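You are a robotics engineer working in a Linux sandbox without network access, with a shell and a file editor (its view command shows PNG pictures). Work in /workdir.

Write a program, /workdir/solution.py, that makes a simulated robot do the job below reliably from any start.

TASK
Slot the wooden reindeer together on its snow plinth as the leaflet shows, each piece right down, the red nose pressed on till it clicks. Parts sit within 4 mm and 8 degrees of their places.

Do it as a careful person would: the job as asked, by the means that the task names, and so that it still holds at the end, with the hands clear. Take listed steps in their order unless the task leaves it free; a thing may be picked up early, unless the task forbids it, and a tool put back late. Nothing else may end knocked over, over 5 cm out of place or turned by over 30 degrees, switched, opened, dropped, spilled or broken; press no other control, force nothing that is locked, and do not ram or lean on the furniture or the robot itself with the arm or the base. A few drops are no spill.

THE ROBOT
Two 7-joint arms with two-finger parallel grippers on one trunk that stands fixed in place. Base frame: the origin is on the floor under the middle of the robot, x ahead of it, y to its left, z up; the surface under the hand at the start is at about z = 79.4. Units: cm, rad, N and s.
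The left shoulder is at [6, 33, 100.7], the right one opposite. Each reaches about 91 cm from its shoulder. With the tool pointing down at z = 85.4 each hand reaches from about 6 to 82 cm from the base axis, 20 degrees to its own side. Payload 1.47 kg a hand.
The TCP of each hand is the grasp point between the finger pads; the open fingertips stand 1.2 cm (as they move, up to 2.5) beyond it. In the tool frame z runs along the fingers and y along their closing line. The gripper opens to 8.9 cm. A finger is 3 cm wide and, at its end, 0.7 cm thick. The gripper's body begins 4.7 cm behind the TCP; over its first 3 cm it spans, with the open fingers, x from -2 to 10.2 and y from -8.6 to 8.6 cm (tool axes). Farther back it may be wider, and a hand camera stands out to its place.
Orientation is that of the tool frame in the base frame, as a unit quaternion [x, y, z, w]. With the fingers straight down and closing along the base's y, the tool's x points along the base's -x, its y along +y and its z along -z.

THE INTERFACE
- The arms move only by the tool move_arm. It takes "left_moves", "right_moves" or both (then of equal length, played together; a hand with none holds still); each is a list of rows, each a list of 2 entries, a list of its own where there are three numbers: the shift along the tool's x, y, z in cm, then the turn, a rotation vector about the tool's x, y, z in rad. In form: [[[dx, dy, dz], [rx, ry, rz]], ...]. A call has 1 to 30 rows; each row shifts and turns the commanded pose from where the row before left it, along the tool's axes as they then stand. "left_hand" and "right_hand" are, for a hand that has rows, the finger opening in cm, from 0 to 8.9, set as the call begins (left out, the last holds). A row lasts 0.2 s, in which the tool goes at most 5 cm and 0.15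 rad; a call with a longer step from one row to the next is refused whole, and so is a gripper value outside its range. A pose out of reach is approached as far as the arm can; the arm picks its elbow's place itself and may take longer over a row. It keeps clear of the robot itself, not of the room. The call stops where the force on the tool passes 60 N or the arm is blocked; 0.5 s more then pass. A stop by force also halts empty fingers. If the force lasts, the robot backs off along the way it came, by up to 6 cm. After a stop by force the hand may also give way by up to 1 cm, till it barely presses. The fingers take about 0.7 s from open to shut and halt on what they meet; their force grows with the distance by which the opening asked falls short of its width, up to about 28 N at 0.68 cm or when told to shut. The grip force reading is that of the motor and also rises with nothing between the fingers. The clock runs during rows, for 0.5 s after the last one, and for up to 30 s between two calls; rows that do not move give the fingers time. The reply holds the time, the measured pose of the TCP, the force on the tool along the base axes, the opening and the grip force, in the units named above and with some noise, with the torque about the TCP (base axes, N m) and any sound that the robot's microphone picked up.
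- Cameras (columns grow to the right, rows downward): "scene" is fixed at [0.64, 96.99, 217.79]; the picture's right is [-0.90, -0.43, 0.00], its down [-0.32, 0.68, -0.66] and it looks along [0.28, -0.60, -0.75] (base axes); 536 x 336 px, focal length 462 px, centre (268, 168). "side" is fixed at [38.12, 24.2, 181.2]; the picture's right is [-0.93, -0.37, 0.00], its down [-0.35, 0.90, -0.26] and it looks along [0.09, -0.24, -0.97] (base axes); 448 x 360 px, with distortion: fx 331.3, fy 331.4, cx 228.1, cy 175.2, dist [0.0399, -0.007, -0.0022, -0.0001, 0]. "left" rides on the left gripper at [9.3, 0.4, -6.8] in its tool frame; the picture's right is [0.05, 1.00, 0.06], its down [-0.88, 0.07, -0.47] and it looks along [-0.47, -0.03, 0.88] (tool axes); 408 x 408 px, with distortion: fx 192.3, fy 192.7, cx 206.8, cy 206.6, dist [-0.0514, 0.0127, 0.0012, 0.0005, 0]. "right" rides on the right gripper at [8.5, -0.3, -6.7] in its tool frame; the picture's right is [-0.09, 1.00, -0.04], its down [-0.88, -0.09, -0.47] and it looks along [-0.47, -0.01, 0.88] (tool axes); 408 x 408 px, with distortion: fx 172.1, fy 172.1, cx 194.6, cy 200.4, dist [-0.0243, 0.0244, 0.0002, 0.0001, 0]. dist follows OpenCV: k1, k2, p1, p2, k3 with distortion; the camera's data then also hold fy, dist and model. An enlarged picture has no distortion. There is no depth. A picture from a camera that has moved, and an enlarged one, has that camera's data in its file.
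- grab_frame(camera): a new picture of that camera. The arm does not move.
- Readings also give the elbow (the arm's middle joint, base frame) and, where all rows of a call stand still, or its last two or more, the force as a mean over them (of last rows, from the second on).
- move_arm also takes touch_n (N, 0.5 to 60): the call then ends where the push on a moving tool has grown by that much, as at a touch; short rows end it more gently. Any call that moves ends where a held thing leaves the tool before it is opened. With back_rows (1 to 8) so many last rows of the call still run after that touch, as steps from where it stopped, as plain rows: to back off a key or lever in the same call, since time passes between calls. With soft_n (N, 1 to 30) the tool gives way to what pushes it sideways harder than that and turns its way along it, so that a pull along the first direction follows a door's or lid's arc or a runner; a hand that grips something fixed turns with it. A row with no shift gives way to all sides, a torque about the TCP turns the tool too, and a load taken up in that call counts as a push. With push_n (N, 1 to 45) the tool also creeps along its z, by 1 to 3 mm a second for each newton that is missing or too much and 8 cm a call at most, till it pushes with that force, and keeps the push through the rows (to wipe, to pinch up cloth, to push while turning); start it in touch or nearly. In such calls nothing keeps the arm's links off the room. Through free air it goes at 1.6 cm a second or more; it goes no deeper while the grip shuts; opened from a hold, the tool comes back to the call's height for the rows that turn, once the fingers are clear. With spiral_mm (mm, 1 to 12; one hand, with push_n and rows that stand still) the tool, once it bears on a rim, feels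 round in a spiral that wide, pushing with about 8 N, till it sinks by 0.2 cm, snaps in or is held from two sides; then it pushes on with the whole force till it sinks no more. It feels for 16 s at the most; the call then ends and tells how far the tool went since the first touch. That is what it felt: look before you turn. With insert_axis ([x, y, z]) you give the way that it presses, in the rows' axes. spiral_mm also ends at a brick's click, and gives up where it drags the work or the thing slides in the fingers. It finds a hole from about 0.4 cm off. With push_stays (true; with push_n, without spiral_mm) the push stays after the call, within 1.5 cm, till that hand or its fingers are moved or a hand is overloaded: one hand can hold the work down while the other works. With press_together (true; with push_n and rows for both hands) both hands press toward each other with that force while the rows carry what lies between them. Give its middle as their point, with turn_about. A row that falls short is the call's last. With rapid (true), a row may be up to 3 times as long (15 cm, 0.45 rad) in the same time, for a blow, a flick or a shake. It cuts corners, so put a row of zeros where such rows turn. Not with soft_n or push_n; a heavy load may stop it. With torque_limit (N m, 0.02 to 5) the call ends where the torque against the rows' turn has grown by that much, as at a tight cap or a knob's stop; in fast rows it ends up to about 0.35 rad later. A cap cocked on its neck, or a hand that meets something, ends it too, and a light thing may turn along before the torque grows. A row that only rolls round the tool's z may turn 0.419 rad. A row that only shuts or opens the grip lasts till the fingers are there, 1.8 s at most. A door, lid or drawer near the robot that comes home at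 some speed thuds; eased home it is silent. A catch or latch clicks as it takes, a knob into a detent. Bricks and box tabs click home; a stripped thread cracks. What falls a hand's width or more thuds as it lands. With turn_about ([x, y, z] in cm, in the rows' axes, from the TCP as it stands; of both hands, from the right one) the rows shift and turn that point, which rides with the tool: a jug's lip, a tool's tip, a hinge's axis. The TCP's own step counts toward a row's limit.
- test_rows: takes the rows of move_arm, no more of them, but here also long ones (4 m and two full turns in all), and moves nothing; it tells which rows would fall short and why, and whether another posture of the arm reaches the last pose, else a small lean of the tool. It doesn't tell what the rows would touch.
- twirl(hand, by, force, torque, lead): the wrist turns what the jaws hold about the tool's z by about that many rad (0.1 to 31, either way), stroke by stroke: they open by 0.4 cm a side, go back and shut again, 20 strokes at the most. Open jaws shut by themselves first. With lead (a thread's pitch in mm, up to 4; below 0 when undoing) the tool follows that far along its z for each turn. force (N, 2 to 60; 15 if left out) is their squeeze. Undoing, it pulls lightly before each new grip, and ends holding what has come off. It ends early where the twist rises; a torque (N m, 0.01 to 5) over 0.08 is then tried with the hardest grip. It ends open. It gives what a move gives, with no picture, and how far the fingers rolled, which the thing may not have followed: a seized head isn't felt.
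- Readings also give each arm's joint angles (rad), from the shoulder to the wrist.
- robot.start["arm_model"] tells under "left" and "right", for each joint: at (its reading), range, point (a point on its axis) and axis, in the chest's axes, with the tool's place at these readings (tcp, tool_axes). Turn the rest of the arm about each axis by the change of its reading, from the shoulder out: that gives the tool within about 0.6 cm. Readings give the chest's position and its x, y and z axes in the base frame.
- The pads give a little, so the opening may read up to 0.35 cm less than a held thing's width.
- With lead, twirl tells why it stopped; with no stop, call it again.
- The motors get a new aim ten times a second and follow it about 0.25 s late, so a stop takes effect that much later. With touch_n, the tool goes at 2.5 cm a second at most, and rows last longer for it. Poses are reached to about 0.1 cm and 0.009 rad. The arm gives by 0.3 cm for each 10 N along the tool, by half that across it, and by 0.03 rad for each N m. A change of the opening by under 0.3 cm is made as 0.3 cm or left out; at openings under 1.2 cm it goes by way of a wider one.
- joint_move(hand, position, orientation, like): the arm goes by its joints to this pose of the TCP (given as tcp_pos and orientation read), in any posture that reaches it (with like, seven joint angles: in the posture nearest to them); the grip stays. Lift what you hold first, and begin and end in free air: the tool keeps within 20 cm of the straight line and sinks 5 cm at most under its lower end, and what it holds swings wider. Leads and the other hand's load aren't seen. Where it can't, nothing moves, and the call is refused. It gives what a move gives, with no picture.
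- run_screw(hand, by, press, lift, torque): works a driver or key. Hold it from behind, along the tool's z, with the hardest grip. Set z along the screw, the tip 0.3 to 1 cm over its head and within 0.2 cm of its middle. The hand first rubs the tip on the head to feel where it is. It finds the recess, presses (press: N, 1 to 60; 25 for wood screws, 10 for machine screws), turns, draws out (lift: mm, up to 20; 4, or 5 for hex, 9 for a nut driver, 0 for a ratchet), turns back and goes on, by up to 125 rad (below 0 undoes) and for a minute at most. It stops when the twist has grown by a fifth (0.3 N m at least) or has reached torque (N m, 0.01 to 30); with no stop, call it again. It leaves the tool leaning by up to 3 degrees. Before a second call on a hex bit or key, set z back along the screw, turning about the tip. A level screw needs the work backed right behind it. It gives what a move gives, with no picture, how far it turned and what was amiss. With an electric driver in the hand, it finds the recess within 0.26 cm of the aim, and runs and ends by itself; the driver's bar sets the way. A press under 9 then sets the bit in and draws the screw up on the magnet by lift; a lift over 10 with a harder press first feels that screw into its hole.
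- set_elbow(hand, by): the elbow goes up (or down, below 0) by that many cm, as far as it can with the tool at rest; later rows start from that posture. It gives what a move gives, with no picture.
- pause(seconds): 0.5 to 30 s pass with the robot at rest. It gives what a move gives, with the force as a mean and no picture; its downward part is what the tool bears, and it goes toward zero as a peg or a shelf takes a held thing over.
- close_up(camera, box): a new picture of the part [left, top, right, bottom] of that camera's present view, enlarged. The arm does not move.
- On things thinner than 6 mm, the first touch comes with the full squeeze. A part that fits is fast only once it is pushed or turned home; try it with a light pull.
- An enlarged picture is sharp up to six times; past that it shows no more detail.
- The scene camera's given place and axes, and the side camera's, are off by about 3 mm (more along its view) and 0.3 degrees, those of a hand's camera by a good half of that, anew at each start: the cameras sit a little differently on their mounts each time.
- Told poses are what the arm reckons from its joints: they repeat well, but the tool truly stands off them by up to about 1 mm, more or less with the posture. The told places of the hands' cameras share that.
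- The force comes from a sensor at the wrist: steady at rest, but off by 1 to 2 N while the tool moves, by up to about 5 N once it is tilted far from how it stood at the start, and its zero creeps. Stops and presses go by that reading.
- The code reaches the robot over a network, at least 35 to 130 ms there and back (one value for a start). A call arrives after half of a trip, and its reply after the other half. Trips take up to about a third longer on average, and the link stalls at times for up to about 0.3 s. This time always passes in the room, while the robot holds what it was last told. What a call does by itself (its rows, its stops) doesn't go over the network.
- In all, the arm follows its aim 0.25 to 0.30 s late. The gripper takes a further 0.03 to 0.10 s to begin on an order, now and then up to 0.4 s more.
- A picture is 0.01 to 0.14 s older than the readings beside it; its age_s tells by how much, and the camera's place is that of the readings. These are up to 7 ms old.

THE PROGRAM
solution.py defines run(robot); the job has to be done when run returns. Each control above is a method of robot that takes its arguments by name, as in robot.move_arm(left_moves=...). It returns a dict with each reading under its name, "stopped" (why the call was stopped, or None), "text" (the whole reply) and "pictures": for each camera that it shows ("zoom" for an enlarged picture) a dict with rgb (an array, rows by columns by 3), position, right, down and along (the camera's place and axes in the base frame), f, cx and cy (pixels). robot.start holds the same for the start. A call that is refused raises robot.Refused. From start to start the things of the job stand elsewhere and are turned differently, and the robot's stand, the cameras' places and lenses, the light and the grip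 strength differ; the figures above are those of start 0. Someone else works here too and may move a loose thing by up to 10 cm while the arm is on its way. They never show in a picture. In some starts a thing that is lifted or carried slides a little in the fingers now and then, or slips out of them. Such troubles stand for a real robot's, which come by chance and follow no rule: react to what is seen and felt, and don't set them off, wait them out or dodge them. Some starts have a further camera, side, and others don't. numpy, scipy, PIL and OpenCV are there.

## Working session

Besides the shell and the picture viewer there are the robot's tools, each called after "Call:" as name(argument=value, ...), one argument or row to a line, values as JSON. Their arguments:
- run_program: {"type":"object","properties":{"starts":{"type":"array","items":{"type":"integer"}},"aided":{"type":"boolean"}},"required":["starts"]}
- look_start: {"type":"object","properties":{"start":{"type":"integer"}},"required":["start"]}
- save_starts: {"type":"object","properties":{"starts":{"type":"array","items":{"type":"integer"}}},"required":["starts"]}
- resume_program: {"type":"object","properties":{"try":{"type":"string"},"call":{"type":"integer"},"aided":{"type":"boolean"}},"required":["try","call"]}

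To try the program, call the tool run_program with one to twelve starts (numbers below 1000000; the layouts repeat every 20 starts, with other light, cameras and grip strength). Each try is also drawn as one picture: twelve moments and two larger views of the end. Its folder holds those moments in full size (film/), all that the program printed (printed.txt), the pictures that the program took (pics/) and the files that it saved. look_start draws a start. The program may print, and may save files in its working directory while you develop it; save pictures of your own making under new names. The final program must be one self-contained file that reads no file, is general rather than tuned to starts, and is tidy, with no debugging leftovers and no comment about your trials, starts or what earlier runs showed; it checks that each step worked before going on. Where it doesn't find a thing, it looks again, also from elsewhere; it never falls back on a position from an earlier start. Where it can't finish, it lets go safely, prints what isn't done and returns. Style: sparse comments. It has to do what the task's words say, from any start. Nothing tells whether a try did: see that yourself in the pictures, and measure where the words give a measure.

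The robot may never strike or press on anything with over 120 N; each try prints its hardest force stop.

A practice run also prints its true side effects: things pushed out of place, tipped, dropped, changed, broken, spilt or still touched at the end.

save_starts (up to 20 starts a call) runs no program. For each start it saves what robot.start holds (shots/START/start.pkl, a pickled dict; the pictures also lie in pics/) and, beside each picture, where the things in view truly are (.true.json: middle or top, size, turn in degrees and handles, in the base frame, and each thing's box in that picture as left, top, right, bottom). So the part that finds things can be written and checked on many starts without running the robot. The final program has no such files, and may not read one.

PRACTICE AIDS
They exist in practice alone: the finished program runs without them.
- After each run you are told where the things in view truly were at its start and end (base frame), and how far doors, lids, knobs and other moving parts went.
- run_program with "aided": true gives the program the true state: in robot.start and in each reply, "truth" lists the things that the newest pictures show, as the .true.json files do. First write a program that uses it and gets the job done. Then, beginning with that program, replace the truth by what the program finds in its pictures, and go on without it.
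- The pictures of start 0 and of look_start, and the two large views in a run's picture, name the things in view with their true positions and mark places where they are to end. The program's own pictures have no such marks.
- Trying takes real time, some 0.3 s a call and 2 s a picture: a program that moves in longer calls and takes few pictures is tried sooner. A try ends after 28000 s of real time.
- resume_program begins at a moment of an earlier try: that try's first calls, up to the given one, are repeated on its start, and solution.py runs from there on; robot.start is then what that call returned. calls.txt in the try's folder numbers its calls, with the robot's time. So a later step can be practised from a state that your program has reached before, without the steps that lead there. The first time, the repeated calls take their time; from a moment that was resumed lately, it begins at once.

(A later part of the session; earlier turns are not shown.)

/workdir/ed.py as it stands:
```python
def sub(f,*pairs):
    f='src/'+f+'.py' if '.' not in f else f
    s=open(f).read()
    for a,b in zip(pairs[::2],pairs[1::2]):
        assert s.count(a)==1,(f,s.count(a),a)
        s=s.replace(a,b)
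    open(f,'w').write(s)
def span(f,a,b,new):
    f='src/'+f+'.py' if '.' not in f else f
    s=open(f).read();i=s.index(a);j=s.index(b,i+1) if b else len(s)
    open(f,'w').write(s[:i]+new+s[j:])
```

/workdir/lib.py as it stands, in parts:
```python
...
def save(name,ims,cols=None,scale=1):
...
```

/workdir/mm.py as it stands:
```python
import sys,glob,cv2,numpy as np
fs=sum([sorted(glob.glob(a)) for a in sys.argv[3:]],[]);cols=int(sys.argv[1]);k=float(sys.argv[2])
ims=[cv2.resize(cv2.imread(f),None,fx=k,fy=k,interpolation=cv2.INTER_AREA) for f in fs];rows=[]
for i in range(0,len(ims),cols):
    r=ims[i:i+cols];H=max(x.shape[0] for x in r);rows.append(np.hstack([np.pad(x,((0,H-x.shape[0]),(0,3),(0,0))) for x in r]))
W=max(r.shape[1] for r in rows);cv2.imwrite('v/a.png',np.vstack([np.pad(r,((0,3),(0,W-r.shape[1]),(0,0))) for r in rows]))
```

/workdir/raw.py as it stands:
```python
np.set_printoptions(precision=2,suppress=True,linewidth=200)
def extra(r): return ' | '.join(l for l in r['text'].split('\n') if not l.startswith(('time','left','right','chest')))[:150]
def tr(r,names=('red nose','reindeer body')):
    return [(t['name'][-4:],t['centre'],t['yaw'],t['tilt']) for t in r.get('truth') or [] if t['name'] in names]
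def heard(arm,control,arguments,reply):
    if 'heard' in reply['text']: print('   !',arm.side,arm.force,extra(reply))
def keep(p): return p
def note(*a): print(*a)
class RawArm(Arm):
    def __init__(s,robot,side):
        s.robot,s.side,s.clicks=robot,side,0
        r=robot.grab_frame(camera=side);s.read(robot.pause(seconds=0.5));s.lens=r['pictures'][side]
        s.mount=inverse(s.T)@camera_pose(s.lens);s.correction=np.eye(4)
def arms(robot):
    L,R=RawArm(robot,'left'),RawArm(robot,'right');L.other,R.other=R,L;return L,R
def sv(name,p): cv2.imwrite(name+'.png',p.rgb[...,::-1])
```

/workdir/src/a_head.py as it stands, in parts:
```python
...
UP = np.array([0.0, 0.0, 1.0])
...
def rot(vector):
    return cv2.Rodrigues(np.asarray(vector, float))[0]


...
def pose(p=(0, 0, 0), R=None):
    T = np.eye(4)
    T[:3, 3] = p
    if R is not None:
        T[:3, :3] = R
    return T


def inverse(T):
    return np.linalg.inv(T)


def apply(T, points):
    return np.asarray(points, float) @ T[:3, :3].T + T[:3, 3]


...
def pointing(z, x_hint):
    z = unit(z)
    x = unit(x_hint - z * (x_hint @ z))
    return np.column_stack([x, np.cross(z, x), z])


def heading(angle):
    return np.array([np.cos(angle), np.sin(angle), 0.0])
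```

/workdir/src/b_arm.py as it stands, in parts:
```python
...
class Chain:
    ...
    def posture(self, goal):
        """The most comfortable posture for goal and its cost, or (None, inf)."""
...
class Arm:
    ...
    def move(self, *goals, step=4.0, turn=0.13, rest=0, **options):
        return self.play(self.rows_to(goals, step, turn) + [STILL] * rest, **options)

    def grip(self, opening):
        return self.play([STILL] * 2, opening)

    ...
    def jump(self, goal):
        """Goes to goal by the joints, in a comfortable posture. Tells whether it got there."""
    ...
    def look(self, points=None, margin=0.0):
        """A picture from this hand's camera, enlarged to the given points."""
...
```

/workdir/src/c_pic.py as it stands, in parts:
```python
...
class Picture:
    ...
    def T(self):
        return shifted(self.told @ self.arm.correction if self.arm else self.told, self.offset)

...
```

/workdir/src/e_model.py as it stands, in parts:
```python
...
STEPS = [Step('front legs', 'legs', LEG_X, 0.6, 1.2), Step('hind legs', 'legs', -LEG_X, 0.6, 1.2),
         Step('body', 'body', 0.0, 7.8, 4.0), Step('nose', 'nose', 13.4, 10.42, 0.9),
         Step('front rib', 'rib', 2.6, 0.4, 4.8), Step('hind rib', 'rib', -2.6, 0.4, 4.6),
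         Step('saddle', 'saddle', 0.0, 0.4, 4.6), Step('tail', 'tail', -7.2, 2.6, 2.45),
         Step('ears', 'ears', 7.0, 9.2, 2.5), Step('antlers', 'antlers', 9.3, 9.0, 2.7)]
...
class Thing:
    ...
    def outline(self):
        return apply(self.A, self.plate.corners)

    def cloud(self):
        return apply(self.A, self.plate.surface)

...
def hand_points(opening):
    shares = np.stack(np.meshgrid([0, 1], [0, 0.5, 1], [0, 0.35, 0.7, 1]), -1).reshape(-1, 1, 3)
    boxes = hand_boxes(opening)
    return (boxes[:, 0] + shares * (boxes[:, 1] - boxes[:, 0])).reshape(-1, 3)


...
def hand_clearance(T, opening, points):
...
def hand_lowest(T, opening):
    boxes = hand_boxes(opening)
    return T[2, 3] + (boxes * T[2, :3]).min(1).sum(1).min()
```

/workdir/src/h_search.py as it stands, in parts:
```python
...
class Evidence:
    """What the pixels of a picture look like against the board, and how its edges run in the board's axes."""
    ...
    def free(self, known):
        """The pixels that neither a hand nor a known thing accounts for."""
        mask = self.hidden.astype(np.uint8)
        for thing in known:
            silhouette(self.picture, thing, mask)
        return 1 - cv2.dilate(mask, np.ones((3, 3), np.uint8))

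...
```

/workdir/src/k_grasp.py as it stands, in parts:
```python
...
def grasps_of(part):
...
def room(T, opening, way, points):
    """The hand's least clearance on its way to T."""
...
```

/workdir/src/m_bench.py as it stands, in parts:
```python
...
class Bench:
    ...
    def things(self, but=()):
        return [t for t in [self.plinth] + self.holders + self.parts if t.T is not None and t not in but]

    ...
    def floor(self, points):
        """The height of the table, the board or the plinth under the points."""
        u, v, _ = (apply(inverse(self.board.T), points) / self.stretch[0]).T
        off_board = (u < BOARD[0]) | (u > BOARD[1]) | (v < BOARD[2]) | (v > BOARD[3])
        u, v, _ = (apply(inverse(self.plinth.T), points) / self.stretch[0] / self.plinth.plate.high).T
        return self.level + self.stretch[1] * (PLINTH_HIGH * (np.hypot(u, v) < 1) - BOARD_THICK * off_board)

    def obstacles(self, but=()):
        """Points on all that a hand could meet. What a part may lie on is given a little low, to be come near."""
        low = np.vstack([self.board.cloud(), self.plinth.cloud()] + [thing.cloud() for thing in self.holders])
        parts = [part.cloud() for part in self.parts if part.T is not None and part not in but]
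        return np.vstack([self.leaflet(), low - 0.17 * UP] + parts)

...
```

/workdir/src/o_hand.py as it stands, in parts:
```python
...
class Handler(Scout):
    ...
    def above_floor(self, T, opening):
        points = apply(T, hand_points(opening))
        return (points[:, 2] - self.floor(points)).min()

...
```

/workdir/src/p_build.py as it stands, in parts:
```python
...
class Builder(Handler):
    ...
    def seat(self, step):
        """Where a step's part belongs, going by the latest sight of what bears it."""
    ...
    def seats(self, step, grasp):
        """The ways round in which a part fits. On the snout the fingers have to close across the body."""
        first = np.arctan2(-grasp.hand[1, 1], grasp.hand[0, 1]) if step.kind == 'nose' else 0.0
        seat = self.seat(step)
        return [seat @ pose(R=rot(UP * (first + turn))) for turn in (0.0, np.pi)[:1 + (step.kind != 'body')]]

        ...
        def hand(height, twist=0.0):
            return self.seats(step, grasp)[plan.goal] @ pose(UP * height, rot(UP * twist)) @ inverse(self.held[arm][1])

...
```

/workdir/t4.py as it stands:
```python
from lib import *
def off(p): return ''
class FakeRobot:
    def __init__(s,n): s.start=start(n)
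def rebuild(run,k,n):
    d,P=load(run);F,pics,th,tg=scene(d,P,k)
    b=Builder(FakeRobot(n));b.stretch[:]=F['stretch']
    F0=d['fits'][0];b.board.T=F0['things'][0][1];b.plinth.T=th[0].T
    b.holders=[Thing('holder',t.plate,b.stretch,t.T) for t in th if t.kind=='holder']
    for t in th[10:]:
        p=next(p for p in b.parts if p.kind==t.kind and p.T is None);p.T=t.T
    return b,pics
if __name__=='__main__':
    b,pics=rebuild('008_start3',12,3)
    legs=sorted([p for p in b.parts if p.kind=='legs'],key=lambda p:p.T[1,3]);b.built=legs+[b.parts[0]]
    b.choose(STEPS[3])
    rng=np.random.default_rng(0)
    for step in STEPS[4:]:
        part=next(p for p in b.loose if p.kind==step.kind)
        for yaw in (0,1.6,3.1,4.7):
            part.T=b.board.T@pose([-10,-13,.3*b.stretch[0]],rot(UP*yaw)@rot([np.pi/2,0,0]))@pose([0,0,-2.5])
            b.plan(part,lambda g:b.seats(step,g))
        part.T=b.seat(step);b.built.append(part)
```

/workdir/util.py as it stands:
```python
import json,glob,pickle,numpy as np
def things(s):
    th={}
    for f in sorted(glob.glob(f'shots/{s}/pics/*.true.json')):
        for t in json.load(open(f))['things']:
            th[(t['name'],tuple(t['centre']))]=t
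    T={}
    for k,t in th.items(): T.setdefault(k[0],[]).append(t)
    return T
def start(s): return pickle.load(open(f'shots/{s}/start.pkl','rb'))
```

```bash
cd /workdir && cat > t8.py <<'E'
from t4 import *
ims=[]
for run,n in (('030_start101',1),('030_start100',0)):
    b,pics=rebuild(run,0,n);pics=pics[-3:];print([(p.kind,None if p.T is None else apply(inverse(b.board.T),p.middle).round(1)) for p in b.parts])
    for p in pics[:2]:
        e=Evidence(p,b.board);f=e.free(b.things())
        ims+=[(p.rgb*(0.4+.6*f[...,None])).astype(np.uint8),(np.dstack([e.dark,e.wood,f*.3])*255).astype(np.uint8)]
save('v/a.png',ims,4,.75)
E
python3 t8.py; grep -E "found|survey" runs/030_start10[01]/notes.txt | cut -c1-150
```

```text
[('body', array([24.7,  5.4,  5.4])), ('legs', array([-32. ,   5.7,   5.4])), ('legs', array([-18.5,   5.4,   5.4])), ('antlers', array([23.5, -3.1,  4.5])), ('saddle', array([-24.4, -13.2,   3. ])), ('rib', array([-18.5,  -3.9,   2.7])), ('rib', array([-30.9,  -5.8,   2.7])), ('ears', array([ 29.1, -12.6,   1.7])), ('tail', None), ('nose', array([  5.2, -13.4,   0.8]))]
[('body', array([26.7,  5.8,  5.7])), ('legs', array([-20. ,   5.8,   5.7])), ('legs', array([-31.1,   5.6,   5.7])), ('antlers', array([26.3, -5.3,  4.7])), ('saddle', array([-26.3, -14.2,   3.2])), ('rib', array([-32.2,  -6.4,   2.9])), ('rib', array([-20. ,  -4.2,   2.8])), ('ears', None), ('tail', None), ('nose', array([ 12.2, -15.6,   0.9]))]
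runs/030_start100/notes.txt:  58.8 found legs 0.94 [-19.99   5.77   5.81] y [-0.    1.   -0.01] z [0.   0.01 1.  ] ('true', array([-0.07,  0.01,  0.12
runs/030_start100/notes.txt:  58.8 found legs 0.85 [-31.13   5.6    5.7 ] y [-0.8 -0.6  0. ] z [0. 0. 1.] ('true', array([0.  , 0.07, 0.  ]), 0)
runs/030_start100/notes.txt:  58.8 found saddle 0.87 [-26.3  -14.15   3.11] y [ 0.    1.   -0.01] z [0.   0.01 1.  ] ('true', array([-0.03,  0.02,  0.
runs/030_start100/notes.txt:  58.8 found rib 0.94 [-32.19  -6.37   2.79] y [-0.3  -0.96  0.01] z [0.01 0.01 1.  ] ('true', array([-0.  , -0.02, -0.01]
runs/030_start100/notes.txt:  58.8 found rib 0.91 [-19.99  -4.19   2.85] y [-0.   -1.    0.01] z [0.01 0.01 1.  ] ('true', array([-0.03, -0.  ,  0.05]
runs/030_start100/notes.txt:  58.8 found body 0.91 [26.7   5.77  5.73] y [-0.  1. -0.] z [-0.  0.  1.] ('true', array([ 0.04, -0.02,  0.03]), 0)
runs/030_start100/notes.txt:  58.8 found antlers 0.88 [26.33 -5.25  4.75] y [ 0.01  1.   -0.01] z [0.   0.01 1.  ] ('true', array([-0.02, -0.03,  0.05
runs/030_start100/notes.txt:  58.8 found nose 0.73 [ 12.21 -15.59   0.78] y [-0.99 -0.14  0.  ] z [0. 0. 1.] ('true', array([ 0.11, -0.11, -0.02]), 0)
runs/030_start100/notes.txt:  58.8 survey #0 [105.12  97.52] [('body', 0.94), ('legs', 0.95), ('legs', 0.88), ('antlers', 0.9), ('saddle', 0.88), ('ri
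runs/030_start100/notes.txt:  98.8 refused it found no way there; nothing moved
runs/030_start100/notes.txt: 103.0 refused it found no way there; nothing moved
runs/030_start101/notes.txt:  66.5 found legs 0.92 [-32.02   5.63   5.43] y [-0.94 -0.35 -0.  ] z [-0.  0.  1.] ('true', array([-0.03,  0.04,  0.08]),
runs/030_start101/notes.txt:  66.5 found legs 0.92 [-18.5    5.39   5.49] y [-0.83 -0.55  0.01] z [0.   0.01 1.  ] ('true', array([-0.05,  0.08,  0.14
runs/030_start101/notes.txt:  66.5 found saddle 0.84 [-24.35 -13.15   2.99] y [-0.  1. -0.] z [0. 0. 1.] ('true', array([-0.11,  0.05,  0.14]), 0)
runs/030_start101/notes.txt:  66.5 found rib 0.9 [-18.5   -3.9    2.71] y [-0.    1.   -0.01] z [-0.    0.01  1.  ] ('true', array([-0.05,  0.03,  0.1
runs/030_start101/notes.txt:  66.5 found rib 0.9 [-30.83  -5.78   2.67] y [-0.13 -0.99  0.02] z [0.01 0.01 1.  ] ('true', array([-0.09,  0.05,  0.12])
runs/030_start101/notes.txt:  66.5 found body 0.87 [24.67  5.37  5.32] y [-0.01  1.   -0.  ] z [-0.  0.  1.] ('true', array([ 0.08,  0.  , -0.03]), 0)
runs/030_start101/notes.txt:  66.5 found antlers 0.84 [23.5  -3.11  4.42] y [-0.03  1.   -0.01] z [0.   0.01 1.  ] ('true', array([0.03, 0.09, 0.07]),
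runs/030_start101/notes.txt:  66.5 found ears 0.85 [ 29.06 -12.6    1.56] y [-0.1   0.99 -0.  ] z [-0. -0.  1.] ('true', array([-0.02,  0.  ,  0.01]),
runs/030_start101/notes.txt:  66.5 found nose 0.89 [  5.21 -13.38   0.66] y [-0.97 -0.24  0.  ] z [0. 0. 1.] ('true', array([-0.  ,  0.13, -0.09]), 0)
runs/030_start101/notes.txt:  66.5 survey #0 [97.51 92.4 ] [('body', 0.91), ('legs', 0.95), ('legs', 0.95), ('antlers', 0.86), ('saddle', 0.85), ('rib
```

View /workdir/v/a.png

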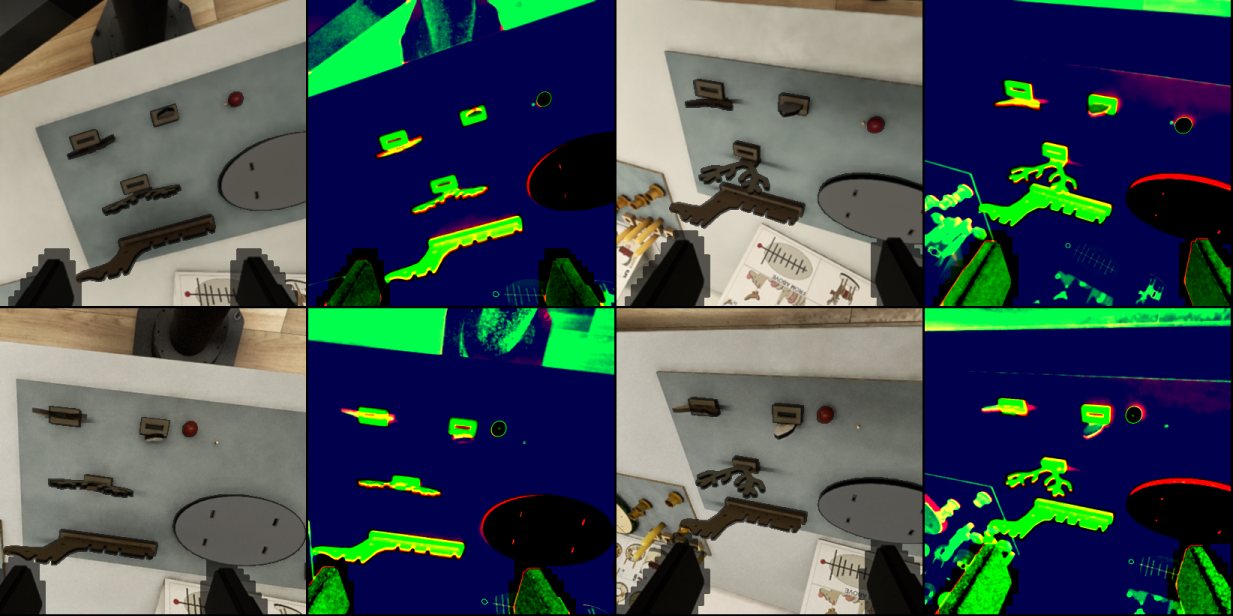

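```bash
cd /workdir && cat > t10.py <<'E'
from t4 import *
b,pics=rebuild('031_start108',0,8)
for step in STEPS[:4]:
    part=next(p for p in b.loose if p.kind==step.kind);part.T=b.seat(step);b.built.append(part)
from collections import Counter
for step in STEPS[4:]:
    part=next(p for p in b.loose if p.kind==step.kind)
    part.T=b.board.T@pose([-5,-13,.3*b.stretch[0]],rot(UP*1.6)@rot([np.pi/2,0,0]))@pose([0,0,-2.5])
    others,own=b.obstacles([part]),part.cloud();C={}
    for g in grasps_of(part):
        pick=part.T@g.hand
        key=(int(round(np.degrees(np.arctan2(g.hand[2,1],g.hand[0,1]))))%180,round(float(g.hand[2,2]),1))
        c=C.setdefault(key,np.zeros(5,int));c[0]+=1
        if b.above_floor(pick,g.width)<.03: continue
        c[1]+=1
        if hand_clearance(pick,g.wide,own)<.12: continue
        c[2]+=1
        for goal in b.seats(step,g):
            put=goal@g.hand
            if min(room(put,g.loose,way,others) for way in (UP,-put[:3,2]))>.12:
                c[3]+=1
                if c[4]==0: c[4]=any(a.chain.posture(put)[0] is not None for a in b.arms)
    print(step.name,sum(C.values()),{k:tuple(map(int,v)) for k,v in C.items() if k[0] in(0,90) or v[3]})
    part.T=b.seat(step);b.built.append(part)
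E
time python3 t10.py
```

```text
front rib [1304    0    0    0    0] {(0, 0.0): (38, 0, 0, 0, 0), (90, 0.0): (102, 0, 0, 0, 0), (0, 0.4): (28, 0, 0, 0, 0), (0, -0.4): (28, 0, 0, 0, 0), (0, 0.7): (28, 0, 0, 0, 0), (0, -0.7): (28, 0, 0, 0, 0)}
hind rib [1304    0    0    0    0] {(0, 0.0): (38, 0, 0, 0, 0), (90, 0.0): (102, 0, 0, 0, 0), (0, 0.4): (28, 0, 0, 0, 0), (0, -0.4): (28, 0, 0, 0, 0), (0, 0.7): (28, 0, 0, 0, 0), (0, -0.7): (28, 0, 0, 0, 0)}
saddle [1396    2    2    0    0] {(90, 0.0): (110, 0, 0, 0, 0), (0, 0.4): (28, 0, 0, 0, 0), (0, -0.4): (28, 0, 0, 0, 0), (0, 0.7): (28, 0, 0, 0, 0), (0, -0.7): (28, 0, 0, 0, 0), (0, 0.0): (40, 0, 0, 0, 0)}
tail [530   0   0   0   0] {(0, 0.0): (32, 0, 0, 0, 0), (0, 0.4): (34, 0, 0, 0, 0), (0, -0.4): (34, 0, 0, 0, 0), (0, 0.7): (34, 0, 0, 0, 0), (0, -0.7): (34, 0, 0, 0, 0), (90, 0.0): (50, 0, 0, 0, 0)}
ears [712  22  22  28   3] {(90, 0.0): (52, 0, 0, 0, 0), (0, 0.0): (12, 0, 0, 0, 0), (120, 0.0): (10, 10, 10, 13, 1), (0, 0.4): (8, 0, 0, 0, 0), (0, -0.4): (8, 0, 0, 0, 0), (0, 0.7): (8, 0, 0, 0, 0), (0, -0.7): (8, 0, 0, 0, 0), (110, 0.0): (8, 4, 4, 8, 1), (130, 0.0): (10, 8, 8, 7, 1)}
antlers [1806   17    9   14    2] {(90, 0.0): (118, 4, 4, 6, 1), (100, 0.0): (16, 4, 4, 8, 1), (0, 0.4): (48, 0, 0, 0, 0), (0, -0.4): (48, 0, 0, 0, 0), (0, 0.7): (48, 0, 0, 0, 0), (0, -0.7): (48, 0, 0, 0, 0), (0, 0.0): (54, 0, 0, 0, 0)}
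real	0m3.318s
user	0m3.398s
sys	0m0.116s
```

```bash
cd /workdir && cat > t8.py <<'E'
from t4 import *
b,pics=rebuild('031_start108',0,8)
part=b.parts[5]
part.T=b.board.T@pose([-5,-13,.3*b.stretch[0]],rot(UP*1.6)@rot([np.pi/2,0,0]))@pose([0,0,-2.5])
print(part.T,part.outline()[:,2].min(),b.level,b.board.T)
for g in grasps_of(part)[:200:20]:
    T=part.T@g.hand;p=apply(T,hand_points(g.width));k=np.argmin(p[:,2]-b.floor(p))
    print(g.width,T[:3,2],b.above_floor(T,g.width),p[k],hand_points(g.width)[k],hand_lowest(T,g.width))
E
python3 t8.py
```

```text
[[ 1.    -0.005  0.019 47.7  ]
 [ 0.019 -0.001 -1.     3.615]
 [ 0.005  1.    -0.001 84.716]
 [ 0.     0.     0.     1.   ]] 84.39725363329951 84.46359312495566 [[-0.01   1.    -0.005 60.7  ]
 [-1.    -0.01  -0.001 -4.01 ]
 [-0.001  0.005  1.    84.464]
 [ 0.     0.     0.     1.   ]]
4.84669731518386 [ 0.005  0.001 -1.   ] 0.00861217207101106 [44.68  -1.694 84.472] [-1.35  -3.123  2.289] 84.47220529702668
4.84669731518386 [ 0.017 -0.681 -0.732] -1.3301601005688894 [45.509 13.771 83.133] [11.8 -2.  -5.6] 83.13343302438678
5.879046918405617 [ 0.439  0.009 -0.898] -0.009818525702968373 [47.57  -2.967 84.454] [-1.35   3.64   2.109] 84.4537745992527
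5.879046918405617 [-0.678 -0.013 -0.735] -3.237961314963485 [60.896 -1.067 83.056] [11.8  2.  -5.6] 83.05647687108736
4.923202222245589 [-0.102 -0.673 -0.733] -1.3299064384106316 [47.732 13.586 83.134] [11.8 -2.  -5.6] 83.13368668654503
6.2905080990373206 [ 0.639  0.246 -0.728] 0.015116219899411476 [46.488  4.463 84.479] [-1.35  -3.845  2.037] 84.47870934485508
6.2905080990373206 [-0.402 -0.156 -0.902] -0.009035358798229254 [46.072  4.302 84.455] [ 1.35  -3.845  2.037] 84.45455776615744
6.222818566559562 [-0.593  0.33  -0.734] -3.300816739248674 [58.2   -7.128 82.994] [11.8  2.  -5.6] 82.99362144680217
6.2905080990373206 [ 0.005  0.001 -1.   ] 0.013539354464938924 [45.962 -2.62  84.477] [-1.35   3.845  2.037] 84.4771324794206
6.2905080990373206 [ 0.648 -0.22  -0.729] 0.008734234009679653 [46.793 -2.905 84.472] [-1.35   3.845  2.037] 84.47232735896534
```

```bash
cd /workdir && python3 - <<'E'
from ed import *
sub('t4.py',"b.board.T=F0['things'][0][1];b.plinth.T=th[0].T","lv=lambda T:pose(T[:3,3],pointing(UP,T[:3,0]));b.board.T=lv(F0['things'][0][1]);b.plinth.T=lv(th[0].T)")
E
time python3 t10.py | cut -c1-900
```

```text
front rib [1304 1058 1052    3    1] {(0, 0.0): (38, 38, 38, 0, 0), (90, 0.0): (102, 84, 78, 0, 0), (0, 0.4): (28, 28, 28, 0, 0), (0, -0.4): (28, 28, 28, 0, 0), (0, 0.7): (28, 14, 14, 0, 0), (0, -0.7): (28, 14, 14, 3, 1)}
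hind rib [1304 1058 1052   20    5] {(0, 0.0): (38, 38, 38, 9, 1), (90, 0.0): (102, 84, 78, 0, 0), (0, 0.4): (28, 28, 28, 0, 0), (0, -0.4): (28, 28, 28, 2, 1), (0, 0.7): (28, 14, 14, 0, 0), (0, -0.7): (28, 14, 14, 2, 1), (10, 0.0): (24, 24, 24, 3, 1), (170, 0.0): (28, 28, 28, 4, 1)}
saddle [1396 1134 1134   25    5] {(90, 0.0): (110, 90, 90, 0, 0), (0, 0.4): (28, 28, 28, 0, 0), (0, -0.4): (28, 28, 28, 0, 0), (0, 0.7): (28, 14, 14, 0, 0), (0, -0.7): (28, 14, 14, 6, 1), (0, 0.0): (40, 40, 40, 0, 0), (170, -0.7): (28, 14, 14, 7, 1), (10, -0.7): (28, 14, 14, 7, 1), (160, -0.6): (10, 5, 5, 3, 1), (20, -0.6): (10, 5, 5, 2, 1)}
tail [530 426 426 171  13] {(0, 0.0): (32, 32, 32, 30, 1), (0, 0.4): (34, 34, 34, 0, 0), (0, -0.4): (34, 34, 34, 34, 1), (0, 0.7): (34, 17, 17, 0, 0), (0, -0.7): (34, 17, 17, 17, 1), (90, 0.0): (50, 42, 42, 0, 0), (100, 0.0): (18, 18, 18, 2, 1), (170, 0.0): (10, 10, 10, 10, 1), (10, -0.4): (16, 16, 16, 16, 1), (10, -0.7): (16, 8, 8, 8, 1), (170, -0.4): (22, 22, 22, 22, 1), (170, -0.7): (22, 11, 11, 11, 1), (10, 0.0): (14, 14, 14, 13, 1), (20, 0.0): (2, 2, 2, 2, 1), (160, 0.0): (4, 4, 4, 4, 1), (110, 0.1): (2, 2, 2, 2, 1)}
ears [712 572 504 143  29] {(90, 0.0): (52, 40, 40, 0, 0), (140, -0.3): (8, 8, 6, 3, 1), (140, -0.5): (8, 4, 3, 4, 1), (30, -0.4): (8, 8, 8, 8, 1), (30, -0.6): (8, 4, 4, 6, 1), (0, 0.0): (12, 12, 10, 0, 0), (150, -0.4): (6, 6, 6, 6, 1), (150, -0.6): (6, 3, 3, 4, 1), (120, -0.2): (14, 14, 12, 6, 1), (120, -0.3): (14, 7, 7, 4, 1), (60, -0.2): (14, 14, 12, 6, 1), (60, -0.3): (14, 7, 7, 3, 1), (120, 0.0): (10, 10, 10, 13, 1), (0, 0.4): (8, 8, 6, 0, 0), (0, -0.4): (8, 8, 8, 4, 1), (0, 0.7): (8, 4, 4, 0, 0), (0, -0.7): (8, 4, 4, 2, 1), (60, 0.0): (8, 8, 8, 10, 1), (50, -0.3): (14, 14, 12, 4, 1), (50, -0.4): (14, 7, 7, 7, 1), (130, -0.3): (14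, 14, 12, 4, 1), (130, -0.4): (14, 7, 7, 7, 1), (110, 0.0): (8, 8, 8, 8, 1), (130, 0.0): (10, 10, 10, 7, 1), (10, -0.4): (12, 12, 10, 5, 1), (10, -0.7): (12, 6, 4, 3, 1), (170, -0.4): (8, 8, 8, 4, 1), (170, -0.7): (8, 4, 3, 2, 1), (50, 0.0): (8, 8, 8, 6, 1)
antlers [1806 1117  848  843   61] {(90, 0.0): (118, 90, 50, 19, 1), (130, 0.0): (26, 20, 14, 18, 1), (80, 0.0): (16, 16, 8, 16, 1), (60, 0.0): (10, 4, 2, 2, 1), (120, 0.0): (14, 12, 2, 2, 1), (100, 0.0): (16, 12, 4, 8, 1), (110, 0.0): (26, 18, 8, 14, 1), (70, 0.0): (28, 24, 14, 26, 1), (50, 0.0): (26, 24, 18, 28, 1), (0, 0.4): (48, 38, 38, 30, 1), (0, -0.4): (48, 38, 30, 44, 1), (0, 0.7): (48, 19, 19, 0, 0), (0, -0.7): (48, 19, 19, 30, 1), (50, 0.3): (14, 10, 6, 6, 1), (50, -0.3): (14, 8, 6, 6, 1), (50, -0.4): (14, 6, 3, 3, 0), (20, 0.4): (22, 16, 16, 11, 1), (20, -0.4): (22, 14, 10, 20, 1), (20, -0.6): (22, 8, 8, 16, 1), (160, -0.4): (28, 20, 14, 26, 1), (160, 0.4): (28, 12, 12, 5, 1), (160, -0.6): (28, 8, 8, 15, 1), (130, -0.3): (16, 13, 6, 6, 1), (130, -0.4): (16, 7, 3, 3, 1), (70, 0.1): (12, 12, 8, 12, 1), (70, -0.1): (12, 10, 10, 10, 1), (70, -0.2): (12, 6, 5, 2, 1), (40, 0.3): (22
real	1m47.682s
user	1m47.200s
sys	0m0.139s
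```

```bash
cd /workdir && cat > x1.py <<'E'
def run(robot):
    L,R=arms(robot)
    N=lambda:tr(robot.grab_frame(camera='right'),['red nose'])
    c=[t for t in robot.start['truth'] if t['name']=='red nose'][0];print(c['centre'],c['yaw'],c['tilt'],c.get('size'));c=np.array(c['centre'])
    D=pointing(-UP,heading(np.pi))
    R.jump(pose(c+[6,0,22],D));print(N());c=np.array(N()[0][1]);P=c+np.array([[1,1,1],[-1,-1,-1],[1,-1,0],[-1,1,0.]])
    sv('a0',R.look(P,.5));R.move(pose(c+[0,0,7],D),opening=3.2,rest=2);sv('a1',R.look(P,.5))
    def at(lean,up=0): 
        M=D@rot([0,lean,0]);return pose(c+UP*up-M[:,2]*1.95,M)
    for k,(a,b) in enumerate([(-.4,.4),(-.3,.3),(-.2,.2),(-.2,.2),(-.2,.2)]):
        R.move(at(a,3),at(a),step=.5);R.grip(0);R.move(at(a,.5),at(b,.5));R.move(at(b,-.4),step=.15,touch_n=2);R.grip(3.2);R.move(at(b,3),at(0,5),step=1)
        n=N();robot.pause(seconds=5);print(n,N());c=np.array(N()[0][1]);P=P-P.mean(0)+c;sv('a%d'%(k+2),R.look(P,.5))
E
cat src/a_head.py src/c_pic.py src/b_arm.py raw.py x1.py > solution.py; python3 -c "
from util import *
for n in (14,34,3,23): print(things(n)['red nose'])"
```

```text
[{'name': 'red nose', 'centre': [41.4, -10.9, 81.4], 'size': [2.0, 2.0, 1.8], 'yaw': 165.0, 'tilt': 122, 'foot_top_z': [79.9, 83.0], 'box': [270, 221, 278, 227]}]
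[{'name': 'red nose', 'centre': [38.7, -11.0, 81.4], 'size': [2.0, 2.0, 1.8], 'yaw': -86.0, 'tilt': 180, 'foot_top_z': [80.5, 82.3], 'box': [329, 195, 335, 203]}]
[{'name': 'red nose', 'centre': [36.8, -12.6, 73.5], 'size': [1.9, 1.9, 1.6], 'yaw': 140.0, 'tilt': 0, 'foot_top_z': [72.6, 74.3], 'box': [255, 214, 261, 221]}]
[{'name': 'red nose', 'centre': [36.8, -12.6, 73.5], 'size': [1.9, 1.9, 1.6], 'yaw': 140.0, 'tilt': 0, 'foot_top_z': [72.6, 74.3], 'box': [251, 156, 257, 163]}]
```

Call:
run_program(
  starts=[14,34,54],
  aided=true,
)

```text
start 14: the program crashed; ended at 2 s after 4 calls; force stops 0; side effects: none; picture: runs/032_start14/film.png
truly, at the start (base frame, cm): pair of legs middle [72.4, 28.9, 87.2], turned 15.0 degrees; pair of legs middle [70.5, 17.1, 87.2], turned -171.0 degrees; reindeer rib middle [62.7, 31.5, 84.2], turned 83.0 degrees; reindeer rib middle [61.3, 19.4, 84.2], turned 83.0 degrees; red saddle middle [52.4, 26.6, 84.5], turned 83.0 degrees; white tail middle [46.4, -15.9, 84.1], turned 83.0 degrees; pair of ears middle [47.7, -29.6, 83.1], turned 77.0 degrees; pair of antlers middle [55.1, -25.1, 86.1], turned 83.0 degrees; reindeer body middle [65.7, -26.7, 87.1], turned -97.0 degrees; red nose middle [41.4, -10.9, 81.4], turned 165.0 degrees; reindeer board middle [58.5, -0.9, 81.6], turned -97.0 degrees; snow plinth middle [63.2, -0.4, 82.3], turned -97.0 degrees
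truly, at the end (base frame, cm): pair of legs middle [72.4, 28.9, 87.2], turned 15.0 degrees; pair of legs middle [70.5, 17.1, 87.2], turned -171.0 degrees; reindeer rib middle [62.7, 31.5, 84.2], turned 83.0 degrees; reindeer rib middle [61.3, 19.4, 84.2], turned 83.0 degrees; red saddle middle [52.4, 26.6, 84.5], turned 83.0 degrees; white tail middle [46.4, -15.9, 84.1], turned 83.0 degrees; pair of ears middle [47.7, -29.6, 83.1], turned 77.0 degrees; pair of antlers middle [55.1, -25.1, 86.1], turned 83.0 degrees; reindeer body middle [65.7, -26.7, 87.1], turned -97.0 degrees; red nose middle [41.4, -10.9, 81.4], turned 165.0 degrees; reindeer board middle [58.5, -0.9, 81.6], turned -97.0 degrees; snow plinth middle [63.2, -0.4, 82.3], turned -97.0 degrees
[41.4, -10.9, 81.4] 165.0 122 [2.0, 2.0, 1.8]
Traceback (most recent call last):
  File "solution.py", line 336, in run
    R.jump(pose(c+[6,0,22],D));print(N());c=np.array(N()[0][1]);P=c+np.array([[1,1,1],[-1,-1,-1],[1,-1,0],[-1,1,0.]])
    ~~~~~~^^^^^^^^^^^^^^^^^^^^
  File "solution.py", line 281, in jump
    q = self.chain.posture(goal)[0]
        ^^^^^^^^^^
AttributeError: 'RawArm' object has no attribute 'chain'

start 34: the program crashed; ended at 2 s after 4 calls; force stops 0; side effects: none; picture: runs/032_start34/film.png
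truly, at the start (base frame, cm): pair of legs middle [72.4, 28.9, 87.2], turned 15.0 degrees; pair of legs middle [70.5, 17.1, 87.2], turned -171.0 degrees; reindeer rib middle [62.7, 31.5, 84.2], turned 83.0 degrees; reindeer rib middle [61.3, 19.4, 84.2], turned 83.0 degrees; red saddle middle [52.4, 26.6, 84.5], turned 83.0 degrees; white tail middle [46.4, -15.9, 84.1], turned 83.0 degrees; pair of ears middle [47.7, -29.6, 83.1], turned 77.0 degrees; pair of antlers middle [55.1, -25.1, 86.1], turned 83.0 degrees; reindeer body middle [65.7, -26.7, 87.1], turned -97.0 degrees; red nose middle [38.7, -11.0, 81.4], turned -86.0 degrees; reindeer board middle [58.5, -0.9, 81.6], turned -97.0 degrees; snow plinth middle [63.2, -0.4, 82.3], turned -97.0 degrees
truly, at the end (base frame, cm): pair of legs middle [72.4, 28.9, 87.2], turned 15.0 degrees; pair of legs middle [70.5, 17.1, 87.2], turned -171.0 degrees; reindeer rib middle [62.7, 31.5, 84.2], turned 83.0 degrees; reindeer rib middle [61.3, 19.4, 84.2], turned 83.0 degrees; red saddle middle [52.4, 26.6, 84.5], turned 83.0 degrees; white tail middle [46.4, -15.9, 84.1], turned 83.0 degrees; pair of ears middle [47.7, -29.6, 83.1], turned 77.0 degrees; pair of antlers middle [55.1, -25.1, 86.1], turned 83.0 degrees; reindeer body middle [65.7, -26.7, 87.1], turned -97.0 degrees; red nose middle [38.7, -11.0, 81.4], turned -86.0 degrees; reindeer board middle [58.5, -0.9, 81.6], turned -97.0 degrees; snow plinth middle [63.2, -0.4, 82.3], turned -97.0 degrees
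[38.7, -11.0, 81.4] -86.0 180 [2.0, 2.0, 1.8]
Traceback (most recent call last):
  File "solution.py", line 336, in run
    R.jump(pose(c+[6,0,22],D));print(N());c=np.array(N()[0][1]);P=c+np.array([[1,1,1],[-1,-1,-1],[1,-1,0],[-1,1,0.]])
    ~~~~~~^^^^^^^^^^^^^^^^^^^^
  File "solution.py", line 281, in jump
    q = self.chain.posture(goal)[0]
        ^^^^^^^^^^
AttributeError: 'RawArm' object has no attribute 'chain'

start 54: the program crashed; ended at 2 s after 4 calls; force stops 0; side effects: none; picture: runs/032_start54/film.png
truly, at the start (base frame, cm): pair of legs middle [72.4, 28.9, 87.2], turned 15.0 degrees; pair of legs middle [70.5, 17.1, 87.2], turned -171.0 degrees; reindeer rib middle [62.7, 31.5, 84.2], turned 83.0 degrees; reindeer rib middle [61.3, 19.4, 84.2], turned 83.0 degrees; red saddle middle [52.4, 26.6, 84.5], turned 83.0 degrees; white tail middle [46.4, -15.9, 84.1], turned 83.0 degrees; pair of ears middle [47.7, -29.6, 83.1], turned 77.0 degrees; pair of antlers middle [55.1, -25.1, 86.1], turned 83.0 degrees; reindeer body middle [65.7, -26.7, 87.1], turned -97.0 degrees; red nose middle [41.1, -10.0, 81.4], turned -65.0 degrees; reindeer board middle [58.5, -0.9, 81.6], turned -97.0 degrees; snow plinth middle [63.2, -0.4, 82.3], turned -97.0 degrees
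truly, at the end (base frame, cm): pair of legs middle [72.4, 28.9, 87.2], turned 15.0 degrees; pair of legs middle [70.5, 17.1, 87.2], turned -171.0 degrees; reindeer rib middle [62.7, 31.5, 84.2], turned 83.0 degrees; reindeer rib middle [61.3, 19.4, 84.2], turned 83.0 degrees; red saddle middle [52.4, 26.6, 84.5], turned 83.0 degrees; white tail middle [46.4, -15.9, 84.1], turned 83.0 degrees; pair of ears middle [47.7, -29.6, 83.1], turned 77.0 degrees; pair of antlers middle [55.1, -25.1, 86.1], turned 83.0 degrees; reindeer body middle [65.7, -26.7, 87.1], turned -97.0 degrees; red nose middle [41.1, -10.0, 81.4], turned -65.0 degrees; reindeer board middle [58.5, -0.9, 81.6], turned -97.0 degrees; snow plinth middle [63.2, -0.4, 82.3], turned -97.0 degrees
[41.1, -10.0, 81.4] -65.0 0 [2.0, 2.0, 1.8]
Traceback (most recent call last):
  File "solution.py", line 336, in run
    R.jump(pose(c+[6,0,22],D));print(N());c=np.array(N()[0][1]);P=c+np.array([[1,1,1],[-1,-1,-1],[1,-1,0],[-1,1,0.]])
    ~~~~~~^^^^^^^^^^^^^^^^^^^^
  File "solution.py", line 281, in jump
    q = self.chain.posture(goal)[0]
        ^^^^^^^^^^
AttributeError: 'RawArm' object has no attribute 'chain'
```

```bash
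cd /workdir && sed -i "s/    L,R=arms(robot)/    L,R=arms(robot);R.chain=Chain(robot.start,'right')/" x1.py && cat src/a_head.py src/c_pic.py src/b_arm.py raw.py x1.py > solution.py
```

```text
(no output)
```

Call:
run_program(
  starts=[34],
  aided=true,
)

```text
start 34: the program ran to its end; ended at 91 s after 65 calls; force stops 0; side effects: none; picture: runs/033_start34/film.png
truly, at the start (base frame, cm): pair of legs middle [72.4, 28.9, 87.2], turned 15.0 degrees; pair of legs middle [70.5, 17.1, 87.2], turned -171.0 degrees; reindeer rib middle [62.7, 31.5, 84.2], turned 83.0 degrees; reindeer rib middle [61.3, 19.4, 84.2], turned 83.0 degrees; red saddle middle [52.4, 26.6, 84.5], turned 83.0 degrees; white tail middle [46.4, -15.9, 84.1], turned 83.0 degrees; pair of ears middle [47.7, -29.6, 83.1], turned 77.0 degrees; pair of antlers middle [55.1, -25.1, 86.1], turned 83.0 degrees; reindeer body middle [65.7, -26.7, 87.1], turned -97.0 degrees; red nose middle [38.7, -11.0, 81.4], turned -86.0 degrees; reindeer board middle [58.5, -0.9, 81.6], turned -97.0 degrees; snow plinth middle [63.2, -0.4, 82.3], turned -97.0 degrees
truly, at the end (base frame, cm): pair of legs middle [72.4, 28.9, 87.2], turned 15.0 degrees; pair of legs middle [70.5, 17.1, 87.2], turned -171.0 degrees; reindeer rib middle [62.7, 31.5, 84.2], turned 83.0 degrees; reindeer rib middle [61.3, 19.4, 84.2], turned 83.0 degrees; red saddle middle [52.4, 26.6, 84.5], turned 83.0 degrees; white tail middle [46.4, -15.9, 84.1], turned 83.0 degrees; pair of ears middle [47.7, -29.6, 83.1], turned 77.0 degrees; pair of antlers middle [55.1, -25.1, 86.1], turned 83.0 degrees; reindeer body middle [65.7, -26.7, 87.1], turned -97.0 degrees; red nose middle [36.7,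 -11.1, 81.4], turned -85.0 degrees; reindeer board middle [58.5, -0.9, 81.6], turned -97.0 degrees; snow plinth middle [63.2, -0.4, 82.3], turned -97.0 degrees
[38.7, -11.0, 81.4] -86.0 180 [2.0, 2.0, 1.8]
[('nose', [38.7, -11.0, 81.4], -86.0, 180)]
[('nose', [37.8, -11.7, 81.4], -66.0, 146)] [('nose', [37.8, -11.7, 81.4], -66.0, 146)]
[('nose', [37.8, -11.2, 81.4], -89.0, 146)] [('nose', [37.8, -11.2, 81.4], -89.0, 146)]
[('nose', [37.8, -11.2, 81.4], -92.0, 122)] [('nose', [37.8, -11.2, 81.4], -92.0, 122)]
[('nose', [36.5, -11.1, 81.4], -84.0, 180)] [('nose', [36.5, -11.1, 81.4], -84.0, 180)]
[('nose', [36.7, -11.1, 81.4], -85.0, 146)] [('nose', [36.7, -11.1, 81.4], -85.0, 146)]
```

```bash
cd /workdir && python3 mm.py 7 0.45 'runs/033_start34/a?.png'
```

```text
(no output)
```

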